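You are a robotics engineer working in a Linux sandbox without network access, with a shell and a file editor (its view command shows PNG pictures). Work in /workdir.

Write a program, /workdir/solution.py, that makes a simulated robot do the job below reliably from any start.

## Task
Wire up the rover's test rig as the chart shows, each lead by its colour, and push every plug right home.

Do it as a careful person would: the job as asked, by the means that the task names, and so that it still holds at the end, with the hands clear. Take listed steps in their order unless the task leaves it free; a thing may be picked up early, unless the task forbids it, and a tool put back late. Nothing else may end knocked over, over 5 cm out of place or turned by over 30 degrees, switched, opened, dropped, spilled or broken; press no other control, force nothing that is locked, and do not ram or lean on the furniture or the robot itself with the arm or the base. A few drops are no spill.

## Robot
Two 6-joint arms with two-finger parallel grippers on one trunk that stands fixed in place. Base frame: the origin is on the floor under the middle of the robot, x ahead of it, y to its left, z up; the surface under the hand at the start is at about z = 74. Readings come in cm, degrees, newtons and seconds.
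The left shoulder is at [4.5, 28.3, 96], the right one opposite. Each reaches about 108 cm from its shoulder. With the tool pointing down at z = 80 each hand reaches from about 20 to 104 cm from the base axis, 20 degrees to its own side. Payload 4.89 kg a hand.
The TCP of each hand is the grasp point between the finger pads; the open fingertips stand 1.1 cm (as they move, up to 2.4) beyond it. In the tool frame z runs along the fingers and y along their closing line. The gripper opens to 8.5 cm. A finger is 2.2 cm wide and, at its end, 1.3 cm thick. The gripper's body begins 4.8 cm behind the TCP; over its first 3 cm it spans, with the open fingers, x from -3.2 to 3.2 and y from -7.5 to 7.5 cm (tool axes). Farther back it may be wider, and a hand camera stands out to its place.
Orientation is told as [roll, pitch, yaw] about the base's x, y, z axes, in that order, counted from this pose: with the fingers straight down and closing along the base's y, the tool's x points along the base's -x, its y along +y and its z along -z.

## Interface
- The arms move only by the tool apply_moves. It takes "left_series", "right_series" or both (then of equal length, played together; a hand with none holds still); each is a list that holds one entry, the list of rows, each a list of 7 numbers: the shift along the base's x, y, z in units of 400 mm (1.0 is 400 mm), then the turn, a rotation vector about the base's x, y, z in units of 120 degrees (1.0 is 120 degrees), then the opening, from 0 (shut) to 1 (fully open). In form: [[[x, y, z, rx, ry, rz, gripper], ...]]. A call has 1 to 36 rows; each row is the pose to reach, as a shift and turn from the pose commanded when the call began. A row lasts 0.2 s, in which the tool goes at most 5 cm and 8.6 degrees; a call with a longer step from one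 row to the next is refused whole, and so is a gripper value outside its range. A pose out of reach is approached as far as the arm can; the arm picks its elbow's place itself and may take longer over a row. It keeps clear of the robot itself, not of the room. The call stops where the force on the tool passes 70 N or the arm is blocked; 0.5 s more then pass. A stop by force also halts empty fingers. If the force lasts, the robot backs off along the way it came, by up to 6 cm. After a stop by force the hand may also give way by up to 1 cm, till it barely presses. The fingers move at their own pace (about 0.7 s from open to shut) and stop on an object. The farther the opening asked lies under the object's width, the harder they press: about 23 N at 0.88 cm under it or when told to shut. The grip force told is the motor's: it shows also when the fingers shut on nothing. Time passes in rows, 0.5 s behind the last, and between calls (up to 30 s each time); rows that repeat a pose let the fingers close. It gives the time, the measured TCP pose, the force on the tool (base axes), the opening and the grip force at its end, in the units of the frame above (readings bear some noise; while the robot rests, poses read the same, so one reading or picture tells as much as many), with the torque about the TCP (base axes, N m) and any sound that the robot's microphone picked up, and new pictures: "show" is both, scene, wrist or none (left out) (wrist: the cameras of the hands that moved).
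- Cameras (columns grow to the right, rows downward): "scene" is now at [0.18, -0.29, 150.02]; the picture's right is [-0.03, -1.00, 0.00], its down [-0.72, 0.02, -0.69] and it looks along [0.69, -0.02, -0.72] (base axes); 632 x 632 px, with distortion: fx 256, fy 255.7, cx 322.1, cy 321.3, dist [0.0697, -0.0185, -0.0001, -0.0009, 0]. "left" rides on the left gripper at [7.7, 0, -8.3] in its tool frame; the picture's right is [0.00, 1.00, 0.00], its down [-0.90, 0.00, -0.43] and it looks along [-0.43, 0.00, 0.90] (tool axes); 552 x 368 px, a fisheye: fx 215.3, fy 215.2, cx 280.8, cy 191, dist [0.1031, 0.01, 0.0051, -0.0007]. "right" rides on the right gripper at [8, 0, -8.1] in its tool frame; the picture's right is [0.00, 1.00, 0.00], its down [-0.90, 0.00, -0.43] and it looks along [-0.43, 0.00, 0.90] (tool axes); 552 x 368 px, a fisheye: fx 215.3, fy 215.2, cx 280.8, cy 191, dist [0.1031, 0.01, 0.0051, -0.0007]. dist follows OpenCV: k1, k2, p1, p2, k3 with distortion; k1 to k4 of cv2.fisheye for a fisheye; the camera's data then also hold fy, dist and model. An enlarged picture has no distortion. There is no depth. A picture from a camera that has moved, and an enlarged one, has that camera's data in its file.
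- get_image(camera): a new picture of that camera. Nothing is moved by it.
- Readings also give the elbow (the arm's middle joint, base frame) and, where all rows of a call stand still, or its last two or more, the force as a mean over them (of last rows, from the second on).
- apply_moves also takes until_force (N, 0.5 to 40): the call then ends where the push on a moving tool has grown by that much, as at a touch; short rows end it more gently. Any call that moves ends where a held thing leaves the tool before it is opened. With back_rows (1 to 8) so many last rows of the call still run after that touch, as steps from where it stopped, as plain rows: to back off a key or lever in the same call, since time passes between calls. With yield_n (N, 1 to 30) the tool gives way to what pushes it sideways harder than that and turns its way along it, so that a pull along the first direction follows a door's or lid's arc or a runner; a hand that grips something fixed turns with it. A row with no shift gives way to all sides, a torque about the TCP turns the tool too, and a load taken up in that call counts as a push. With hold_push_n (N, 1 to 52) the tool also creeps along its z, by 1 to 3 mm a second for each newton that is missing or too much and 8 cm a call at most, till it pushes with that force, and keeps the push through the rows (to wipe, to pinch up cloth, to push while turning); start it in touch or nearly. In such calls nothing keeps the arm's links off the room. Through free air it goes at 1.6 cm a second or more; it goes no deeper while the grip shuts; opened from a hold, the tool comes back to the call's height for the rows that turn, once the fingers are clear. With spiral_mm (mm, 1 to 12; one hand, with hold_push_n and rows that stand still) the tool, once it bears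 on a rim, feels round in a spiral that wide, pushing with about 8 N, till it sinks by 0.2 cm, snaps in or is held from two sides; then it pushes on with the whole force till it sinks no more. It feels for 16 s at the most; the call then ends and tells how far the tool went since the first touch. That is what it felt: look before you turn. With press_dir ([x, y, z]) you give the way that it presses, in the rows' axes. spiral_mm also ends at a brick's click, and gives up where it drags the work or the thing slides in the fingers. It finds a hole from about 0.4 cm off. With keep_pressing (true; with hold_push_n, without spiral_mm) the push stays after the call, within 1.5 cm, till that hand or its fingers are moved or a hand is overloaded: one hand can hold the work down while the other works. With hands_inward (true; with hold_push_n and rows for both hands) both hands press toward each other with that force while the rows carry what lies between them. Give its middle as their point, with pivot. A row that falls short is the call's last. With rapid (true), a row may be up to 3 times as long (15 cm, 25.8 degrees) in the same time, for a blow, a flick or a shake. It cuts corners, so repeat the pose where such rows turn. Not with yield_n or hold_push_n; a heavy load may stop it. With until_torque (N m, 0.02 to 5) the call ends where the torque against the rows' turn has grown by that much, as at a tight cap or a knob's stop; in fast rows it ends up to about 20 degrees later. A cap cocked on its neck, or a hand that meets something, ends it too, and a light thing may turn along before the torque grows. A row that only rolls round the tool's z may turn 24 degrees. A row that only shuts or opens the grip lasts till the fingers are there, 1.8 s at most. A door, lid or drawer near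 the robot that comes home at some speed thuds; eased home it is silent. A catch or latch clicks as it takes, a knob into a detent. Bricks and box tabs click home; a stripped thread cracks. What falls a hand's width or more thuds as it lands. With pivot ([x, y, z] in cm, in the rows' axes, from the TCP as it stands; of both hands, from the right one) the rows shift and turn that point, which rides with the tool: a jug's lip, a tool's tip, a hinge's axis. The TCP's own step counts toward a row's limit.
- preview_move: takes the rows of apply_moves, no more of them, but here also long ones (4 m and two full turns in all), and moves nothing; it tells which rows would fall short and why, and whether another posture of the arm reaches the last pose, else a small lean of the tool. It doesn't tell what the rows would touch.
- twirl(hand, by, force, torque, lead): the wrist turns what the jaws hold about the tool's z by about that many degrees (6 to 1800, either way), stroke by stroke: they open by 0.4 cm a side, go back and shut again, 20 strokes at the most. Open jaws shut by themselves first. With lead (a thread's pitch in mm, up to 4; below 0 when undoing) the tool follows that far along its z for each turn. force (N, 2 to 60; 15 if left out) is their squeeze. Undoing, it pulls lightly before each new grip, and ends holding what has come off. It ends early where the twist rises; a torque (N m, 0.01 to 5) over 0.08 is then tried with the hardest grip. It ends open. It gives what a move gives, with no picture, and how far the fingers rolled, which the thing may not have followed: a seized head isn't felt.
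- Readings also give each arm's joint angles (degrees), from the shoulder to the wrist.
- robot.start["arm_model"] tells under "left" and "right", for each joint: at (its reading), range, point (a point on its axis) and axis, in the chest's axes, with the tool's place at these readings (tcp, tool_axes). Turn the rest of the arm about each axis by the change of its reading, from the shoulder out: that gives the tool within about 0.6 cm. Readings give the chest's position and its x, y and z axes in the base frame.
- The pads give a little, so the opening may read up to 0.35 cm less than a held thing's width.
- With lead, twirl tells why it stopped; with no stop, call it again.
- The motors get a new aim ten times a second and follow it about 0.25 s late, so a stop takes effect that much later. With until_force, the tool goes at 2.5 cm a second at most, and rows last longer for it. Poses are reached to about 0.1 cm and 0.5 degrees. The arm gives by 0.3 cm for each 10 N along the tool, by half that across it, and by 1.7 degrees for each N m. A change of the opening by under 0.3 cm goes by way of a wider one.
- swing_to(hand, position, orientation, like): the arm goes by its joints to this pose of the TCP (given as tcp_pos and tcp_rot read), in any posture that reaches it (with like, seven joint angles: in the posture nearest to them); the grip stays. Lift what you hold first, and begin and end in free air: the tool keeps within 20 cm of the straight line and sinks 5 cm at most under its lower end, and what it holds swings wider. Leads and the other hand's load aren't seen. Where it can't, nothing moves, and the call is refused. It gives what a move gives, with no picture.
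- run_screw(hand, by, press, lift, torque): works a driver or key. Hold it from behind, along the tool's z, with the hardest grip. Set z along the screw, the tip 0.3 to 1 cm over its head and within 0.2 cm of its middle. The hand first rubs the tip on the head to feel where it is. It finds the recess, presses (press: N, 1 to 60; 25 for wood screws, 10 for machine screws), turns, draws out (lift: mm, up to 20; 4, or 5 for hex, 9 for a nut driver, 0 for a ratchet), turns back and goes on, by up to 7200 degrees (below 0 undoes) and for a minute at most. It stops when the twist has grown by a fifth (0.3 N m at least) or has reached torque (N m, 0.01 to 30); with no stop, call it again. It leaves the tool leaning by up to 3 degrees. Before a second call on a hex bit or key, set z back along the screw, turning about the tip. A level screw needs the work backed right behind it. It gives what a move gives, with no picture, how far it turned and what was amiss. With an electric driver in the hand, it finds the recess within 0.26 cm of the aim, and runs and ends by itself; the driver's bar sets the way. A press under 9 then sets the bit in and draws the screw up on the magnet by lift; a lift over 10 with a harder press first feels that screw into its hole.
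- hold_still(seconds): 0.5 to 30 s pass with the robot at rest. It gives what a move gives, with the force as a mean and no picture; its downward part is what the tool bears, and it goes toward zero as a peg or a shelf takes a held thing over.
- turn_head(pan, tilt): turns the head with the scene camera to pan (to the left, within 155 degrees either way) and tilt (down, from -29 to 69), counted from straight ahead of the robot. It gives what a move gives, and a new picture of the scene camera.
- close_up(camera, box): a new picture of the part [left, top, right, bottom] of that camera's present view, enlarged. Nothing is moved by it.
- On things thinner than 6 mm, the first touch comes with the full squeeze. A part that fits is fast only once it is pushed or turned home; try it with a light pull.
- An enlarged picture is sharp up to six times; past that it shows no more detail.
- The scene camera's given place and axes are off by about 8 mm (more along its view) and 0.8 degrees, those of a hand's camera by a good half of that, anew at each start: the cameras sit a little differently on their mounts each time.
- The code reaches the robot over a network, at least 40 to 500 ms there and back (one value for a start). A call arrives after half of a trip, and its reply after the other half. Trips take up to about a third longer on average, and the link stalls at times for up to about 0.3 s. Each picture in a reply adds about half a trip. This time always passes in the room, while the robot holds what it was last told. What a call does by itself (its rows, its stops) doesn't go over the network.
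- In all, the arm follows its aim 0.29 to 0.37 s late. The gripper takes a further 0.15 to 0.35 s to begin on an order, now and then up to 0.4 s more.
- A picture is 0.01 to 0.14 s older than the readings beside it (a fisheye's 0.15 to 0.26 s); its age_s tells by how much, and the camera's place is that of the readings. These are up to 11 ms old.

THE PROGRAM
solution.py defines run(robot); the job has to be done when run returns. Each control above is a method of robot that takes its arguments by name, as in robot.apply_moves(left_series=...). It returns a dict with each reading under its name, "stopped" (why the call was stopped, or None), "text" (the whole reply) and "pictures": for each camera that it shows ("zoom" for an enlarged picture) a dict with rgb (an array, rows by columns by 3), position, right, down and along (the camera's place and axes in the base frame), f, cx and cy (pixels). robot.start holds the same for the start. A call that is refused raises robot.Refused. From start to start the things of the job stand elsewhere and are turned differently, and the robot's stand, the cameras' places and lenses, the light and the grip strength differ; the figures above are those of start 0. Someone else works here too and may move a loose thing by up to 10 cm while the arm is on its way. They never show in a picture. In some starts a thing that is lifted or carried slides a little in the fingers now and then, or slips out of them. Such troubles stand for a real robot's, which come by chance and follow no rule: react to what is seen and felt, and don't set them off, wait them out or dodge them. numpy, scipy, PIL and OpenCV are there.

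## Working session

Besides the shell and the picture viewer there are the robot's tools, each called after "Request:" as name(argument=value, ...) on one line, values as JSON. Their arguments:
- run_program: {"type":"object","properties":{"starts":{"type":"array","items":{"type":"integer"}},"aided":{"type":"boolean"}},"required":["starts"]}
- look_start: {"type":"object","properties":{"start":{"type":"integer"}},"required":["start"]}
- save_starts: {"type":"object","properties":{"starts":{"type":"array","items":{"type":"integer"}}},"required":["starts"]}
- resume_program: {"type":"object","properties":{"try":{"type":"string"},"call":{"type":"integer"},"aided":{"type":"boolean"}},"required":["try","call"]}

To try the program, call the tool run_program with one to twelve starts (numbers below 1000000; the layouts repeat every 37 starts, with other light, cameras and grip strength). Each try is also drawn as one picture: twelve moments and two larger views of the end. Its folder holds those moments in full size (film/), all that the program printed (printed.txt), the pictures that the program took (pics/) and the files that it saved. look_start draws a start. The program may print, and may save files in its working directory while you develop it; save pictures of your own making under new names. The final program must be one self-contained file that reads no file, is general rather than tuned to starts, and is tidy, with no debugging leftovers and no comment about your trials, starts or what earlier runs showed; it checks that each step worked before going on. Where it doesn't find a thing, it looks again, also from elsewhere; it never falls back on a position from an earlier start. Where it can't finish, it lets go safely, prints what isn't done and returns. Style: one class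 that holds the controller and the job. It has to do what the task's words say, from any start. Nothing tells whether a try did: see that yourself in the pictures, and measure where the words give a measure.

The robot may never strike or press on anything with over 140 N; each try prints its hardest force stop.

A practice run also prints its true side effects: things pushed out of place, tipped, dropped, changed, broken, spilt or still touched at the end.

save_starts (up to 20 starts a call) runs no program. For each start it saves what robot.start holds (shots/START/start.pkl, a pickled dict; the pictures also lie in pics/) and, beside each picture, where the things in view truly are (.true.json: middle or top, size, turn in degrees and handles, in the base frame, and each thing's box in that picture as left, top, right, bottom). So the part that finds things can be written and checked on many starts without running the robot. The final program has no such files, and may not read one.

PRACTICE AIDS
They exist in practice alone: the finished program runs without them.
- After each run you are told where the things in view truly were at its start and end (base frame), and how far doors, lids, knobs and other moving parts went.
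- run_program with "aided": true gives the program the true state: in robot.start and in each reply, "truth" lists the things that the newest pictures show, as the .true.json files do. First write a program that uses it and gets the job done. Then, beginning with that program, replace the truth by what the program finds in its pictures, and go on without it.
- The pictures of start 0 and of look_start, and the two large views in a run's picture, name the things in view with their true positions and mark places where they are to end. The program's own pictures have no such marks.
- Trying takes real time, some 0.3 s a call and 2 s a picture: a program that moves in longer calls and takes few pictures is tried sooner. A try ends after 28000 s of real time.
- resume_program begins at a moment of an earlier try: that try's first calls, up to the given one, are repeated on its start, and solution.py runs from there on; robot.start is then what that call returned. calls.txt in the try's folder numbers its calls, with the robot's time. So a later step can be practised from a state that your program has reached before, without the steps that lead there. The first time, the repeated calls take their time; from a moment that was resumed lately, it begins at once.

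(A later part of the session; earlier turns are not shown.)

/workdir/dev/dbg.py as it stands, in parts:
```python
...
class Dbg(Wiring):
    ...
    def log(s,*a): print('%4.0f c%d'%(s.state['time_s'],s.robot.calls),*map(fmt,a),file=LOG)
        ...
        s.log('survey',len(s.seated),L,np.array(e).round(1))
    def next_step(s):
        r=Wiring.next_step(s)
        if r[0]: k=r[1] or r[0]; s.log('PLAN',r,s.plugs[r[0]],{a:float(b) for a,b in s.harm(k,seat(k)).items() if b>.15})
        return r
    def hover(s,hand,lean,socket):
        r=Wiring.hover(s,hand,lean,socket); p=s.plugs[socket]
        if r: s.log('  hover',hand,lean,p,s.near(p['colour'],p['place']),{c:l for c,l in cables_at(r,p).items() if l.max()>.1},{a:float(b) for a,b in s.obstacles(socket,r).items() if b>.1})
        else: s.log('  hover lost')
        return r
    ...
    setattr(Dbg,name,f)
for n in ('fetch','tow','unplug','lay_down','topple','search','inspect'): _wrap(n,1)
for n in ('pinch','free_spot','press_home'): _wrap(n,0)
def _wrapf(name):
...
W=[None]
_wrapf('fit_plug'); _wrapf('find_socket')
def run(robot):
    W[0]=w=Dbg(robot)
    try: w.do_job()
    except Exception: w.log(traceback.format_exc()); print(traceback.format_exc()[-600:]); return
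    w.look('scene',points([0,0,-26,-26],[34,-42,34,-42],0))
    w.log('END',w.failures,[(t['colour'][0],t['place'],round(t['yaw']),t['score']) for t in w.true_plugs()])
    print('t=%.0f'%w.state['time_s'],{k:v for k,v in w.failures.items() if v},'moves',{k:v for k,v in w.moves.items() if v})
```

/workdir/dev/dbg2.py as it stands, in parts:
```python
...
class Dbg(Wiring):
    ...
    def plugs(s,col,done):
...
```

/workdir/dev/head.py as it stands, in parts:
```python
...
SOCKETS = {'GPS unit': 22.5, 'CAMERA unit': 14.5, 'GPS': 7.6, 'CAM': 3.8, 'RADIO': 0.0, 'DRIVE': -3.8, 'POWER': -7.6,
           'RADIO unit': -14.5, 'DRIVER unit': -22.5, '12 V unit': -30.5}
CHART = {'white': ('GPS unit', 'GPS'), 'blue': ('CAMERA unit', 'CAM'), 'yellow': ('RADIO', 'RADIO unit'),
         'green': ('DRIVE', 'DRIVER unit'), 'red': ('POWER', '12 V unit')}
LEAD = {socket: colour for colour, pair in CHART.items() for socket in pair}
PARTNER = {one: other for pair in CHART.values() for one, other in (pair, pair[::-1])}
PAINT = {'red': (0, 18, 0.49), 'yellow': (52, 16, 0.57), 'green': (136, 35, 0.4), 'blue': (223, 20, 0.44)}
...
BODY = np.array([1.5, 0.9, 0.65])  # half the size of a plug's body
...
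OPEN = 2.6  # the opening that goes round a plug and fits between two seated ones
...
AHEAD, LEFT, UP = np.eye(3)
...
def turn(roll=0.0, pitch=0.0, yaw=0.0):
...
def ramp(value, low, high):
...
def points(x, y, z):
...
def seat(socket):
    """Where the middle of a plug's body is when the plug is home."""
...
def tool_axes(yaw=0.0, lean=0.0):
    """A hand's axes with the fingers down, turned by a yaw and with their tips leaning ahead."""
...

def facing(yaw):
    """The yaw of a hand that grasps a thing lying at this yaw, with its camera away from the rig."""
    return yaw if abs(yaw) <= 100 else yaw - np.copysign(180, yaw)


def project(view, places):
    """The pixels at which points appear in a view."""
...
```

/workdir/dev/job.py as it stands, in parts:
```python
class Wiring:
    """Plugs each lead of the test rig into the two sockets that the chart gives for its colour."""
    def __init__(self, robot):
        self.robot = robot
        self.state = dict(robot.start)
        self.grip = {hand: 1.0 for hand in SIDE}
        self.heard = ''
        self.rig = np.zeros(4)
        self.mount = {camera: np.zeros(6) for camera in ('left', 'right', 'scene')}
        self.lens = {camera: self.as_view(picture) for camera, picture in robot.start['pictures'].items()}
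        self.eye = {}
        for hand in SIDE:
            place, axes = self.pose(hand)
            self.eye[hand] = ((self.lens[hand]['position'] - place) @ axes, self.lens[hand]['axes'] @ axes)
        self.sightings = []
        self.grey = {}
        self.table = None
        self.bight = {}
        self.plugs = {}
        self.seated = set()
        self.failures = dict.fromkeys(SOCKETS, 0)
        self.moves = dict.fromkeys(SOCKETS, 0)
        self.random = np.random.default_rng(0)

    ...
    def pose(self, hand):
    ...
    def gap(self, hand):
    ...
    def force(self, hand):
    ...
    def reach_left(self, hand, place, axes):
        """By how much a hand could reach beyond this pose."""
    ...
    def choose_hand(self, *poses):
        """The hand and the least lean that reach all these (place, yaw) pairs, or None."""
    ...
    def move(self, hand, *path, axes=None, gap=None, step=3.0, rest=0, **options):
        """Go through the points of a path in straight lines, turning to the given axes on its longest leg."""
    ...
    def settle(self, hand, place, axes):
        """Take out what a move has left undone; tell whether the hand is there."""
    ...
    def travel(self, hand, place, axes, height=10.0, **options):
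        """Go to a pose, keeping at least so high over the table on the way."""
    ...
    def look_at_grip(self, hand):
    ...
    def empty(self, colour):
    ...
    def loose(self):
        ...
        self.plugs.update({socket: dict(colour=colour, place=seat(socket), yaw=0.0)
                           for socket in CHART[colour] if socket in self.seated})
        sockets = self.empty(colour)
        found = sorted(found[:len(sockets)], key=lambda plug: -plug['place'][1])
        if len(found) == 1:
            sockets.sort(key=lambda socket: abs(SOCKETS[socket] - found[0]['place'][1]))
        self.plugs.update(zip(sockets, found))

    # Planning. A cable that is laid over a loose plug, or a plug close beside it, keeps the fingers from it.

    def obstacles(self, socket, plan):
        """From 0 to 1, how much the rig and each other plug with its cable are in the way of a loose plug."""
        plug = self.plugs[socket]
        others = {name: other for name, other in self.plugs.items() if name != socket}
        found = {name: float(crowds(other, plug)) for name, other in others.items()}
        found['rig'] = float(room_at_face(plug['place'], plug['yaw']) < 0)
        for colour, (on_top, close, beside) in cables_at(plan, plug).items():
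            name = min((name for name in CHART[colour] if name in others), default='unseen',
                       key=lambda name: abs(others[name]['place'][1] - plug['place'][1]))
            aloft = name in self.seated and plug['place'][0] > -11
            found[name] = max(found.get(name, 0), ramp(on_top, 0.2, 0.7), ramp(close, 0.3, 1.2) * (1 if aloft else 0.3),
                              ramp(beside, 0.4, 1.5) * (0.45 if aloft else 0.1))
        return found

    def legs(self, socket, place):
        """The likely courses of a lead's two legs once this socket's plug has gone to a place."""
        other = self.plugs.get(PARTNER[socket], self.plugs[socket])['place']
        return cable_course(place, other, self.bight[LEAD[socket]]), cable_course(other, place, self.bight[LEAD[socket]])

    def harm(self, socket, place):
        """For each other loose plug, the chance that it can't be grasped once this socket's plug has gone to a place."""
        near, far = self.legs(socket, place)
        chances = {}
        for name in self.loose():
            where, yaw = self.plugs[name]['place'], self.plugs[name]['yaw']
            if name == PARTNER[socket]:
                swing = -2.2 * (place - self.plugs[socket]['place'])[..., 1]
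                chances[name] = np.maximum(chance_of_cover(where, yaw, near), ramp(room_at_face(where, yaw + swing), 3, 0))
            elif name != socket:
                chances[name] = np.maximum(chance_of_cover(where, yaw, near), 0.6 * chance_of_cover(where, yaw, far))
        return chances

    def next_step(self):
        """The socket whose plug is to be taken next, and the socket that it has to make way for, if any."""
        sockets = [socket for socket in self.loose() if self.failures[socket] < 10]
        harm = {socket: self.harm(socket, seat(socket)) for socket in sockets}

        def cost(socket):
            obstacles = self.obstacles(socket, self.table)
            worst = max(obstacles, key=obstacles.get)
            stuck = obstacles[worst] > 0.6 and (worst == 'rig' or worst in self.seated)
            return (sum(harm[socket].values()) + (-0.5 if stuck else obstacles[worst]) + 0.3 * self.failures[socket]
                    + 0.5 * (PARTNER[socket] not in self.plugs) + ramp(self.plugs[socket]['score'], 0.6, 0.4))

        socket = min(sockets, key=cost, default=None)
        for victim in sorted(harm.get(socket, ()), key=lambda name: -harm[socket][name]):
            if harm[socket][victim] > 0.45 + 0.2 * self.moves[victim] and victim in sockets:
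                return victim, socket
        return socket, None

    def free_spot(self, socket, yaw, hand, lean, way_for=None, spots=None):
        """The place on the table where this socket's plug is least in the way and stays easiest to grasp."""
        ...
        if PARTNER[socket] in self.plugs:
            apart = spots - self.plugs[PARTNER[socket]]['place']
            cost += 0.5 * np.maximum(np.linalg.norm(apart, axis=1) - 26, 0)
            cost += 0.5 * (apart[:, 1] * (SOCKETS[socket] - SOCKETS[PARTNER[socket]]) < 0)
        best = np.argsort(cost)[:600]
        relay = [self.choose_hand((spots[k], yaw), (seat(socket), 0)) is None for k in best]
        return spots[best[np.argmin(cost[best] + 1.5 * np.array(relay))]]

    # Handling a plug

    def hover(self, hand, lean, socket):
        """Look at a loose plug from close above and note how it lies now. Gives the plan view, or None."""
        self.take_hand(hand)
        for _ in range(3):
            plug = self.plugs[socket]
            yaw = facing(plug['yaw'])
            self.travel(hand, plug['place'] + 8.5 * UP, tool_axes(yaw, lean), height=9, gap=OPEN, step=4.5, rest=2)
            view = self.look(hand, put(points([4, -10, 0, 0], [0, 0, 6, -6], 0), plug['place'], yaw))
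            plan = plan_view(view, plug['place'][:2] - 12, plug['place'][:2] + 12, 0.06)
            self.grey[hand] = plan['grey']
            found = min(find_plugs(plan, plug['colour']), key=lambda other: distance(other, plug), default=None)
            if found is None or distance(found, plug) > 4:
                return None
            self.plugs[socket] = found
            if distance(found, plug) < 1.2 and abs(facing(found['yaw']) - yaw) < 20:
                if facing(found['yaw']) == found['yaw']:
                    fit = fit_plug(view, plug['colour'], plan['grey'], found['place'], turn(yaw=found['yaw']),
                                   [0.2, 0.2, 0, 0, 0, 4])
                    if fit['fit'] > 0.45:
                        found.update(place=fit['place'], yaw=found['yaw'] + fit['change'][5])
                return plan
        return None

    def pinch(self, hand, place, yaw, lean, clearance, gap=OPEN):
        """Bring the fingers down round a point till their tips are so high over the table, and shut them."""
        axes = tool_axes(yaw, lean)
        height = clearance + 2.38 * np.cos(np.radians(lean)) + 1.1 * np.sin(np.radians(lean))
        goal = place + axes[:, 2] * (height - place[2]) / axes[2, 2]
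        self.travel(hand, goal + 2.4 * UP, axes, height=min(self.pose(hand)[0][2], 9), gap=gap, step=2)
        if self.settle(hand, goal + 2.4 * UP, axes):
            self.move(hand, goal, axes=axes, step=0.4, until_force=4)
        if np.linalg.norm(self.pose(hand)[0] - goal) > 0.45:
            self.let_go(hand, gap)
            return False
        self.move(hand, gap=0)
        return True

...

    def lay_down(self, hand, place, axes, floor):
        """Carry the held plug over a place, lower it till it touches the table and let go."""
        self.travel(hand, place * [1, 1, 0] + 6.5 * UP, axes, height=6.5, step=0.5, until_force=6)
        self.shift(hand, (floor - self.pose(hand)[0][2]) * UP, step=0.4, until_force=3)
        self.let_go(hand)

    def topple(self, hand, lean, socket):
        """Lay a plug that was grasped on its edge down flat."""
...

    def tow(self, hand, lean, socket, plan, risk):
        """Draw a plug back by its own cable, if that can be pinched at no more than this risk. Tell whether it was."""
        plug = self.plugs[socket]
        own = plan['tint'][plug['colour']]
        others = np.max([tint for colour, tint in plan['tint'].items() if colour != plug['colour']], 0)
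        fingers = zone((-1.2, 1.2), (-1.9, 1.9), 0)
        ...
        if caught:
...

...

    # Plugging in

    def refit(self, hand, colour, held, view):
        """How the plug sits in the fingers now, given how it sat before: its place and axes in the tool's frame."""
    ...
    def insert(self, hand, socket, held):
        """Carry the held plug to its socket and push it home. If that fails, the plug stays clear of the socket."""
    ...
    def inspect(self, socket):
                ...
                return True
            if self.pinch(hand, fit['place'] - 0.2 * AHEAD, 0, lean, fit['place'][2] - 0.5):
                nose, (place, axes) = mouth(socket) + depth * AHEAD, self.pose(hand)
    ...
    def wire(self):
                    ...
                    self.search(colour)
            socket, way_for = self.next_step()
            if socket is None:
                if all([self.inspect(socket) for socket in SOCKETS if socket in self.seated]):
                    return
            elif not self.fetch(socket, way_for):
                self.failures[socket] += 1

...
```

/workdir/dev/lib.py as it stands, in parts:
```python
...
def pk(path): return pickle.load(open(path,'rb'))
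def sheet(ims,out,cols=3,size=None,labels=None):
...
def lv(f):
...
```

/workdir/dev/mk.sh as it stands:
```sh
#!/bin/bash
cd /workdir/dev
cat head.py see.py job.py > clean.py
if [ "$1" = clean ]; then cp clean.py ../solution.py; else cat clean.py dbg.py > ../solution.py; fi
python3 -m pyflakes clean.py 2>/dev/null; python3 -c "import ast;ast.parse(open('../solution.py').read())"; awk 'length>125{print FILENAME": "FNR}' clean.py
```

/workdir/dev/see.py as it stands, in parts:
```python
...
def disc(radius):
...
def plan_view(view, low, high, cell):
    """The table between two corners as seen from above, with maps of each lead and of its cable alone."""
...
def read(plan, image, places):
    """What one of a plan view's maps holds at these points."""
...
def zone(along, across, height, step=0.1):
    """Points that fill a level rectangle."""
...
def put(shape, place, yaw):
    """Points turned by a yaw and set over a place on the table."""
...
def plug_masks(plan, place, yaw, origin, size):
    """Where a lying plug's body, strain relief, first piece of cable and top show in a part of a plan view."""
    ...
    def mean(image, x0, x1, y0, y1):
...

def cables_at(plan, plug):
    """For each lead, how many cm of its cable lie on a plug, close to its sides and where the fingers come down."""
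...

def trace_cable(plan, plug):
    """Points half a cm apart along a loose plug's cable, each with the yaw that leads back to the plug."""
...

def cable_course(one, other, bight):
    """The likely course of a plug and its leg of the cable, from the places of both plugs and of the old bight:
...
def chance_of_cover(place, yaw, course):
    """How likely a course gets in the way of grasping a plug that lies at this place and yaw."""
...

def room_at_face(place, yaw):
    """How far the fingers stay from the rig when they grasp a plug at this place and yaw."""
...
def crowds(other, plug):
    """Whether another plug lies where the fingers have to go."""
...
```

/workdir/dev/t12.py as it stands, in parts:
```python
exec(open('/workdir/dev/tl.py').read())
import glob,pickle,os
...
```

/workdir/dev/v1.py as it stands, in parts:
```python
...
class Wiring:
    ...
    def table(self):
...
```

```bash
cd /workdir/dev; cp job.py job_v2.py; cp see.py see_v2.py; python3 - <<'E'
s=open('see.py').read()
a=s.index("def cables_at"); b=s.index("def trace_cable")
s=s[:a]+'''def around(plan, plug, maps):
    """Maps of the leads in a plan view, with a loose plug itself taken out."""
    body = cv2.dilate(plug_masks(plan, plug['place'], plug['yaw'], 0, plan['seen'].shape).max(0), disc(0.2 / plan['cell']))
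    return {colour: image * (1 - body) if colour == plug['colour'] else image for colour, image in plan[maps].items()}


def cables_at(plan, plug):
    """For each lead, how many cm of its cable lie on a plug, and how many where the fingers come down."""
    area = lambda image, shape: read(plan, image, put(shape, plug['place'], plug['yaw'])).sum() * 0.01 / 0.38
    top, side = zone((-1.3, 1.3), (-0.7, 0.7), 1.35), zone((-1.4, 2.0), (1.1, 2.8), 0.9)
    return {colour: np.array([area(cable, top), area(cable, side) + area(cable, side * [1, -1, 1])])
            for colour, cable in around(plan, plug, 'cable').items()}


def way_in(plan, plug, spurn):
    """The nearest place, in a plug's own axes, where shut fingers can come down to its top without meeting a lead."""
    leads = [*around(plan, plug, 'cable').values(), *(around(plan, plug, 'tint')[colour] for colour in PAINT)]
    offsets = zone((-1.5, 2.5), (-3, 3), 0, 0.25)
    fingers = put(offsets[:, None] + zone((-1.4, 1.4), (-1.6, 1.6), 1.7), plug['place'], plug['yaw'])
    cost = (read(plan, np.max(leads, axis=0), fingers).mean(1) + 0.008 * np.linalg.norm(offsets, axis=1)
            + 0.008 * np.maximum(-offsets[:, 0], 0) + ramp(fingers[..., 0].max(1), -0.6, 0))
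    return offsets[np.argmin(cost + 0.01 * offsets @ spurn)]


'''+s[b:]
a=s.index("def cable_course"); b=s.index("def room_at_face")
s=s[:a]+'''def chance_of_cover(place, yaw, socket, drift):
    """How likely the plug in a socket and its cable, which drifts aside by so much within 16 cm of the face, get in
    the way of grasping a plug that lies at this place and yaw."""
    back = np.arange(0, 20, 0.5)
    course = points(-back, SOCKETS[socket] + drift * np.interp(back, [5, 8, 10, 16, 20], [0, 0.12, 0.28, 1, 1.5]), 0)
    local = abs((course - np.asarray(place)[..., None, :]) @ turn(yaw=yaw))
    clear = np.maximum(local[..., 0] - 1.8, local[..., 1] - np.interp(back, [3, 4.5, 8, 14], [3.3, 2.6, 2.2, 1.3]))
    return np.max(0.5 - 0.5 * np.tanh(clear / np.interp(back, [6, 10, 16], [0.6, 1.2, 3])), axis=-1)


'''+s[b:]
open('see.py','w').write(s)

s=open('job.py').read()
a=s.index("    # Planning."); b=s.index("    # Handling a plug")
s=s[:a]+'''    # Planning. A cable that is laid over a loose plug, or a plug close beside it, keeps the fingers from it.

    def hemmed_in(self, socket):
        """Whether the rig or another plug leaves the fingers no room at this socket's loose plug."""
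        plug = self.plugs[socket]
        return (room_at_face(plug['place'], plug['yaw']) < 0
                or any(crowds(other, plug) for name, other in self.plugs.items() if name != socket))

    def cover(self, socket, place, yaw):
        """The chance that the lead from this socket, once it is plugged in, is in the way of a plug that lies so."""
        bight = self.bight[LEAD[socket]] - SOCKETS[socket]
        other = self.plugs.get(PARTNER[socket], self.plugs[socket])['place'][1] - SOCKETS[socket]
        drift = 0.14 * bight + 0.17 * other if PARTNER[socket] in self.seated else 0.5 * bight - 0.36 * other
        return chance_of_cover(place, yaw, socket, drift)

    def trouble(self, socket):
        """What speaks against plugging this socket's plug in next."""
        plug = self.plugs[socket]
        cost = sum(self.cover(socket, self.plugs[name]['place'], self.plugs[name]['yaw'])
                   for name in self.loose() if name != socket)
        if PARTNER[socket] in self.loose():  # the other end swings round, and is pushed along if this one comes its way
            other, shift = self.plugs[PARTNER[socket]], SOCKETS[socket] - plug['place'][1]
            cost += 0.6 * ramp(room_at_face(other['place'], other['yaw'] - 2.2 * shift), 3, 0)
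            cost += 0.25 * max(shift * np.sign(other['place'][1] - plug['place'][1]), 0)
        for colour, (on_top, beside) in cables_at(self.table, plug).items():
            cost += (0.8 * ramp(on_top, 0.2, 0.7) + 0.1 * ramp(beside, 0.4, 1.5)) * (len(self.empty(colour)) > 0)
        unseen = PARTNER[socket] not in self.plugs
        return cost + 0.3 * self.hemmed_in(socket) + 0.5 * unseen + 0.2 * self.failures[socket]

    def free_spot(self, socket, yaw, hand, lean):
        """A clear place on the table for this socket's plug, within this hand's reach and one's for the socket."""
        plug = self.plugs[socket]
        spots = zone((-20, -7), (-40, 32), BODY[2], 1.0)
        clutter = np.max(list(around(self.table, plug, 'tint').values()), axis=0)
        room = zone((-2.5, 3.0), (-3.2, 3.2), 0.4, 0.2) @ turn(yaw=yaw).T
        cost = 12 * read(self.table, clutter, spots[:, None] * [1, 1, 0] + room).mean(1)
        cost += 0.04 * np.linalg.norm(spots - plug['place'], axis=1) + 0.02 * np.linalg.norm(spots - seat(socket), axis=1)
        cost += 10 * (self.reach_left(hand, spots, tool_axes(yaw, lean)) < 0)
        cost += 2 * np.array([self.choose_hand((spot, yaw), (seat(socket), 0)) is None for spot in spots])
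        if PARTNER[socket] in self.plugs:
            apart = spots - self.plugs[PARTNER[socket]]['place']
            cost += 0.5 * np.maximum(np.linalg.norm(apart, axis=1) - 26, 0)
            cost += ramp(apart[:, 1] * np.sign(SOCKETS[socket] - SOCKETS[PARTNER[socket]]), 5, 0)
        return spots[np.argmin(cost)]

'''+s[b:]
a=s.index("    def pinch("); b=s.index("    def lay_down")
s=s[:a]+'''    def lower(self, hand, place, axes, clearance, gap):
        """Bring the fingertips down over a point till they are so high above the table. Tell whether they got there."""
        goal = tips_at(place, axes, clearance)
        if np.linalg.norm((goal - self.pose(hand)[0])[:2]) > 0.3:
            self.travel(hand, goal + 2.8 * UP, axes, height=min(self.pose(hand)[0][2], 9), gap=gap, step=2)
            self.settle(hand, goal + 2.8 * UP, axes)
        self.move(hand, goal, axes=axes, gap=gap, step=0.4, until_force=4)
        if np.linalg.norm(self.pose(hand)[0] - goal) > 0.45:
            self.let_go(hand, gap)
            return False
        return True

    def pinch(self, hand, place, axes, clearance, gap=OPEN):
        """Shut the fingers round a point, with their tips so high above the table."""
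        return self.lower(hand, place, axes, clearance, gap) and self.move(hand, gap=0)

    def holds(self, hand):
        return 1.55 < self.gap(hand) < 2.05

    def let_go(self, hand, gap=OPEN):
        """Open the fingers and lift them clear, giving way to a cable that hangs on them till it drops off."""
        self.move(hand, gap=gap)
        for _ in range(4):
            self.shift(hand, (12 - self.pose(hand)[0][2]) * UP, step=0.5, rest=2, until_force=3)
            pull = self.force(hand) * [1, 1, 0]
            if np.linalg.norm(pull) > 2:
                self.shift(hand, 2 * pull / np.linalg.norm(pull), step=0.4, until_force=3)
            elif self.pose(hand)[0][2] > 11:
                break

'''+s[b:]
a=s.index("    def tow("); b=s.index("    # Plugging in")
s=s[:a]+'''    def tow(self, hand, lean, socket, plan):
        """Draw a plug that can't be grasped back by its own cable."""
        plug = self.plugs[socket]
        own = plan['tint'][plug['colour']]
        others = np.max([tint for colour, tint in plan['tint'].items() if colour != plug['colour']], 0)
        fingers = zone((-1.2, 1.2), (-1.9, 1.9), 0)
        flanks, between = fingers[abs(fingers[:, 1]) > 0.6], fingers[abs(fingers[:, 1]) < 0.8]
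        choices = []
        for k, (place, yaw) in list(enumerate(trace_cable(plan, plug)))[3:]:
            on = lambda image, shape: read(plan, image, put(shape + place[2] * UP, place, yaw)).mean()
            cost = (10 * on(others, between) + 5 * on(others, fingers) + 5 * on(own, flanks) + ramp(place[0], -6, -4)
                    + 2 * (1 - on(own, zone((-1, 1), (0, 0), 0))) + 0.04 * k)
            choices.append((cost + 0.2 * self.failures[socket] * self.random.random(), k, place, yaw))
        _, _, place, yaw = min(choices)
        if self.pinch(hand, place, tool_axes(facing(yaw), lean), 0.06, gap=1.1):
            if self.gap(hand) > 0.1:
                here, axes = self.pose(hand)
                swing = -np.clip(facing(yaw) / 2, -25, 25)
                goal = here - 5.5 * turn(yaw=facing(yaw) + swing)[:, 0]
                self.move(hand, here + 0.5 * UP, goal + 0.5 * UP, axes=turn(yaw=swing) @ axes, step=0.4, until_force=4)
            self.let_go(hand, gap=1.4)

    def brush(self, hand, plug, plan, axes, middle):
        """Come down beside the cables that run over a plug, and push them aside with the backs of the opening fingers."""
        tries = self.failures[min(CHART[plug['colour']], key=lambda name: self.plugs.get(name) is not plug)]
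        offset = turn(yaw=plug['yaw']) @ way_in(plan, plug, min(tries, 3) * self.random.uniform(-1, 1, 3))
        self.move(hand, gap=0)
        if not self.lower(hand, middle + offset, axes, 2 * BODY[2] + 0.12, 0):
            return False
        self.move(hand, tips_at(middle, axes, 2 * BODY[2] + 0.12), gap=0, step=0.3, until_force=4)
        self.move(hand, gap=OPEN)
        self.settle(hand, tips_at(middle, axes, 2 * BODY[2] + 0.12), axes)
        return True

    def grasp(self, hand, lean, socket):
        """Take a loose plug by its body, and give how it sits in the fingers. If that fails, free it for later."""
        plan = self.hover(hand, lean, socket)
        if plan is None:
            return None
        plug = self.plugs[socket]
        on_top, beside = np.max(list(cables_at(plan, plug).values()), axis=0)
        tangled = on_top > 0.3 or beside > 0.3
        axes, middle = tool_axes(facing(plug['yaw']), lean), plug['place'] - 0.12 * turn(yaw=plug['yaw'])[:, 0]
        if self.hemmed_in(socket) != (self.failures[socket] % 4 == 3):
            self.tow(hand, lean, socket, plan)
            return None
        if tangled and not self.brush(hand, plug, plan, axes, middle):
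            return None
        if not self.pinch(hand, middle, axes, 0.48 if tangled else 0.14):
            return None
        place, axes = self.pose(hand)
        held = ((plug['place'] - place) @ axes * [1, 0, 1], tool_axes(0, lean).T)
        if 1.05 < self.gap(hand) <= 1.55:
            self.topple(hand, lean, socket)
            return None
        if self.holds(hand) and facing(plug['yaw']) == plug['yaw']:
            view = self.look_at_grip(hand)
            held = self.refit(hand, plug['colour'], held, view)
            if tangled:
                plan = plan_view(view, plug['place'][:2] - 6, plug['place'][:2] + 6, 0.06)
                held = held if max(lengths[0] for lengths in cables_at(plan, plug).values()) < 0.8 else None
        if not held or not self.holds(hand):
            self.let_go(hand)
            return None
        if tangled:
            back = place + 0.3 * UP - 2 * turn(yaw=plug['yaw'])[:, 0]
            self.move(hand, place + 0.3 * UP, back, step=0.4, until_force=3)
        return held

    def fetch(self, socket):
        """Take a loose plug to its socket, or to a better place if it can't go there at once. Tell if it is home."""
        lying = (self.plugs[socket]['place'], facing(self.plugs[socket]['yaw']))
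        direct = self.choose_hand(lying, (seat(socket), 0))
        hand, lean = direct or self.choose_hand(lying) or (None, 0)
        held = hand and self.grasp(hand, lean, socket)
        if not held:
            return False
        plug, axes = self.plugs[socket], self.pose(hand)[1]
        yaw = 0 if facing(plug['yaw']) == plug['yaw'] else np.copysign(80, plug['yaw'])
        if direct and not yaw and self.insert(hand, socket, held):
            return True
        if self.holds(hand):
            self.lay_down(hand, self.free_spot(socket, yaw, hand, lean), turn(yaw=yaw - plug['yaw']) @ axes)
        else:
            self.let_go(hand)
        return False

'''+s[b:]
s=s.replace("def lay_down(self, hand, place, axes, floor):","def lay_down(self, hand, place, axes):")
s=s.replace("self.shift(hand, (floor - self.pose(hand)[0][2]) * UP, step=0.4, until_force=3)","self.move(hand, tips_at(place, axes, 0.15)[2] * UP + self.pose(hand)[0] * [1, 1, 0], step=0.3, until_force=3)")
s=s.replace("self.pinch(hand, fit['place'] - 0.2 * AHEAD, 0, lean, fit['place'][2] - 0.5)","self.pinch(hand, fit['place'] - 0.2 * AHEAD, tool_axes(0, lean), fit['place'][2] - 0.5)")
s=s.replace('''            socket, way_for = self.next_step()
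''','''            socket = min((socket for socket in self.loose() if self.failures[socket] < 12), key=self.trouble, default=None)
''')
s=s.replace('''            elif not self.fetch(socket, way_for):
''','''            elif self.fetch(socket):
                self.seated.add(socket)
            else:
''')
s=s.replace("        self.moves = dict.fromkeys(SOCKETS, 0)\n","")
s=s.replace('''    def brush(self, hand, plug, plan, axes, middle):''','''    def brush(self, hand, socket, plan, axes, middle):''')
s=s.replace('''        tries = self.failures[min(CHART[plug['colour']], key=lambda name: self.plugs.get(name) is not plug)]
''','''        plug, tries = self.plugs[socket], self.failures[socket]
''')
s=s.replace("self.brush(hand, plug, plan","self.brush(hand, socket, plan")
open('job.py','w').write(s)
s=open('head.py').read()
s=s.replace('''def facing(''','''def tips_at(place, axes, height):
    """Where the TCP is when the fingers point through a place and their tips are so high above the table."""
    tcp = height - 2.38 * axes[2, 2] + 1.1 * abs(axes[2, 0])
    return place + axes[:, 2] * (tcp - place[2]) / axes[2, 2]


def facing(''')
open('head.py','w').write(s)
s=open('dbg.py').read()
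a=s.index("    def next_step(s):"); b=s.index("    def hover")
s=s[:a]+'''    def fetch(s,k):
        s.log('PLAN',(k,),s.plugs[k],{a:float(s.cover(k,s.plugs[a]['place'],s.plugs[a]['yaw'])) for a in s.loose() if a!=k and s.cover(k,s.plugs[a]['place'],s.plugs[a]['yaw'])>.2})
        r=Wiring.fetch(s,k); s.log('  fetch ->',r); return r
    def trouble(s,k):
        t=Wiring.trouble(s,k)
        if STRESS: t-=3*sum(s.cover(k,s.plugs[a]['place'],s.plugs[a]['yaw']) for a in s.loose() if a!=k)
        return t
'''+s[b:]
s=s.replace("{a:float(b) for a,b in s.obstacles(socket,r).items() if b>.1})","'hem'*s.hemmed_in(socket))".replace("s.hemmed_in(socket)","bool(s.hemmed_in(socket))"))
s=s.replace("('fetch','tow','unplug','lay_down','topple','search','inspect')","('tow','brush','lay_down','topple','search','inspect')")
s=s.replace(",'moves',{k:v for k,v in w.moves.items() if v})",")")
s=s.replace("_wrapf('fit_plug'); _wrapf('find_socket')","""_wrapf('fit_plug'); _wrapf('find_socket')
_way=way_in
def way_in(*a): r=_way(*a); W[0].log('   way',r); return r
STRESS=False""")
open('dbg.py','w').write(s)
E
./mk.sh; cat > t14.py <<'E'
exec(open('/workdir/dev/tl.py').read())
import glob
ims=[];lab=[]
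for f in sorted(glob.glob('/workdir/runs/01[12]*/*_hover.pkl'))[::3]:
    v=pk(f); h=v['camera']; p,A=v['tcp'][h]
    t=min(v['plugs'],key=lambda t:np.linalg.norm((t['place']-p)[:2]))
    if sum(np.linalg.norm((q['place']-p)[:2])<11 for q in v['plugs'])<2: continue
    v=lv(f); t=dict(t,place=t['place']*[1,1,0]+[.1,0,.65])
    plan=plan_view(v,t['place'][:2]-8,t['place'][:2]+8,.06)
    top,bes=np.max(list(cables_at(plan,t).values()),0)
    if max(top,bes)<.3: continue
    o=way_in(plan,t,np.zeros(3)); im=np.clip(v['rgb']*1.4,0,255).astype(np.uint8)
    for off,w,col in((o,1.3,(255,0,255)),(0*o,2.6,(0,255,255))):
        q=project(v,put(off+np.array([[-1.1,-w,1.42],[1.1,-w,1.42],[1.1,w,1.42],[-1.1,w,1.42]]),t['place'],t['yaw']))
        cv2.polylines(im,[np.int32(q)],True,col,2)
    c=np.int32(project(v,t['place'])); im=cv2.getRectSubPix(im,(300,300),tuple(map(float,c)))[::-1,::-1]
    ims.append(im); lab.append('%s %.1f %.1f'%(f[24:-10],top,bes))
    if len(ims)==32: break
sheet(ims,'o.png',cols=8,labels=lab,size=(240,240))
E
time python3 t14.py
```

```text
real	0m13.819s
user	0m12.601s
sys	0m0.729s
```

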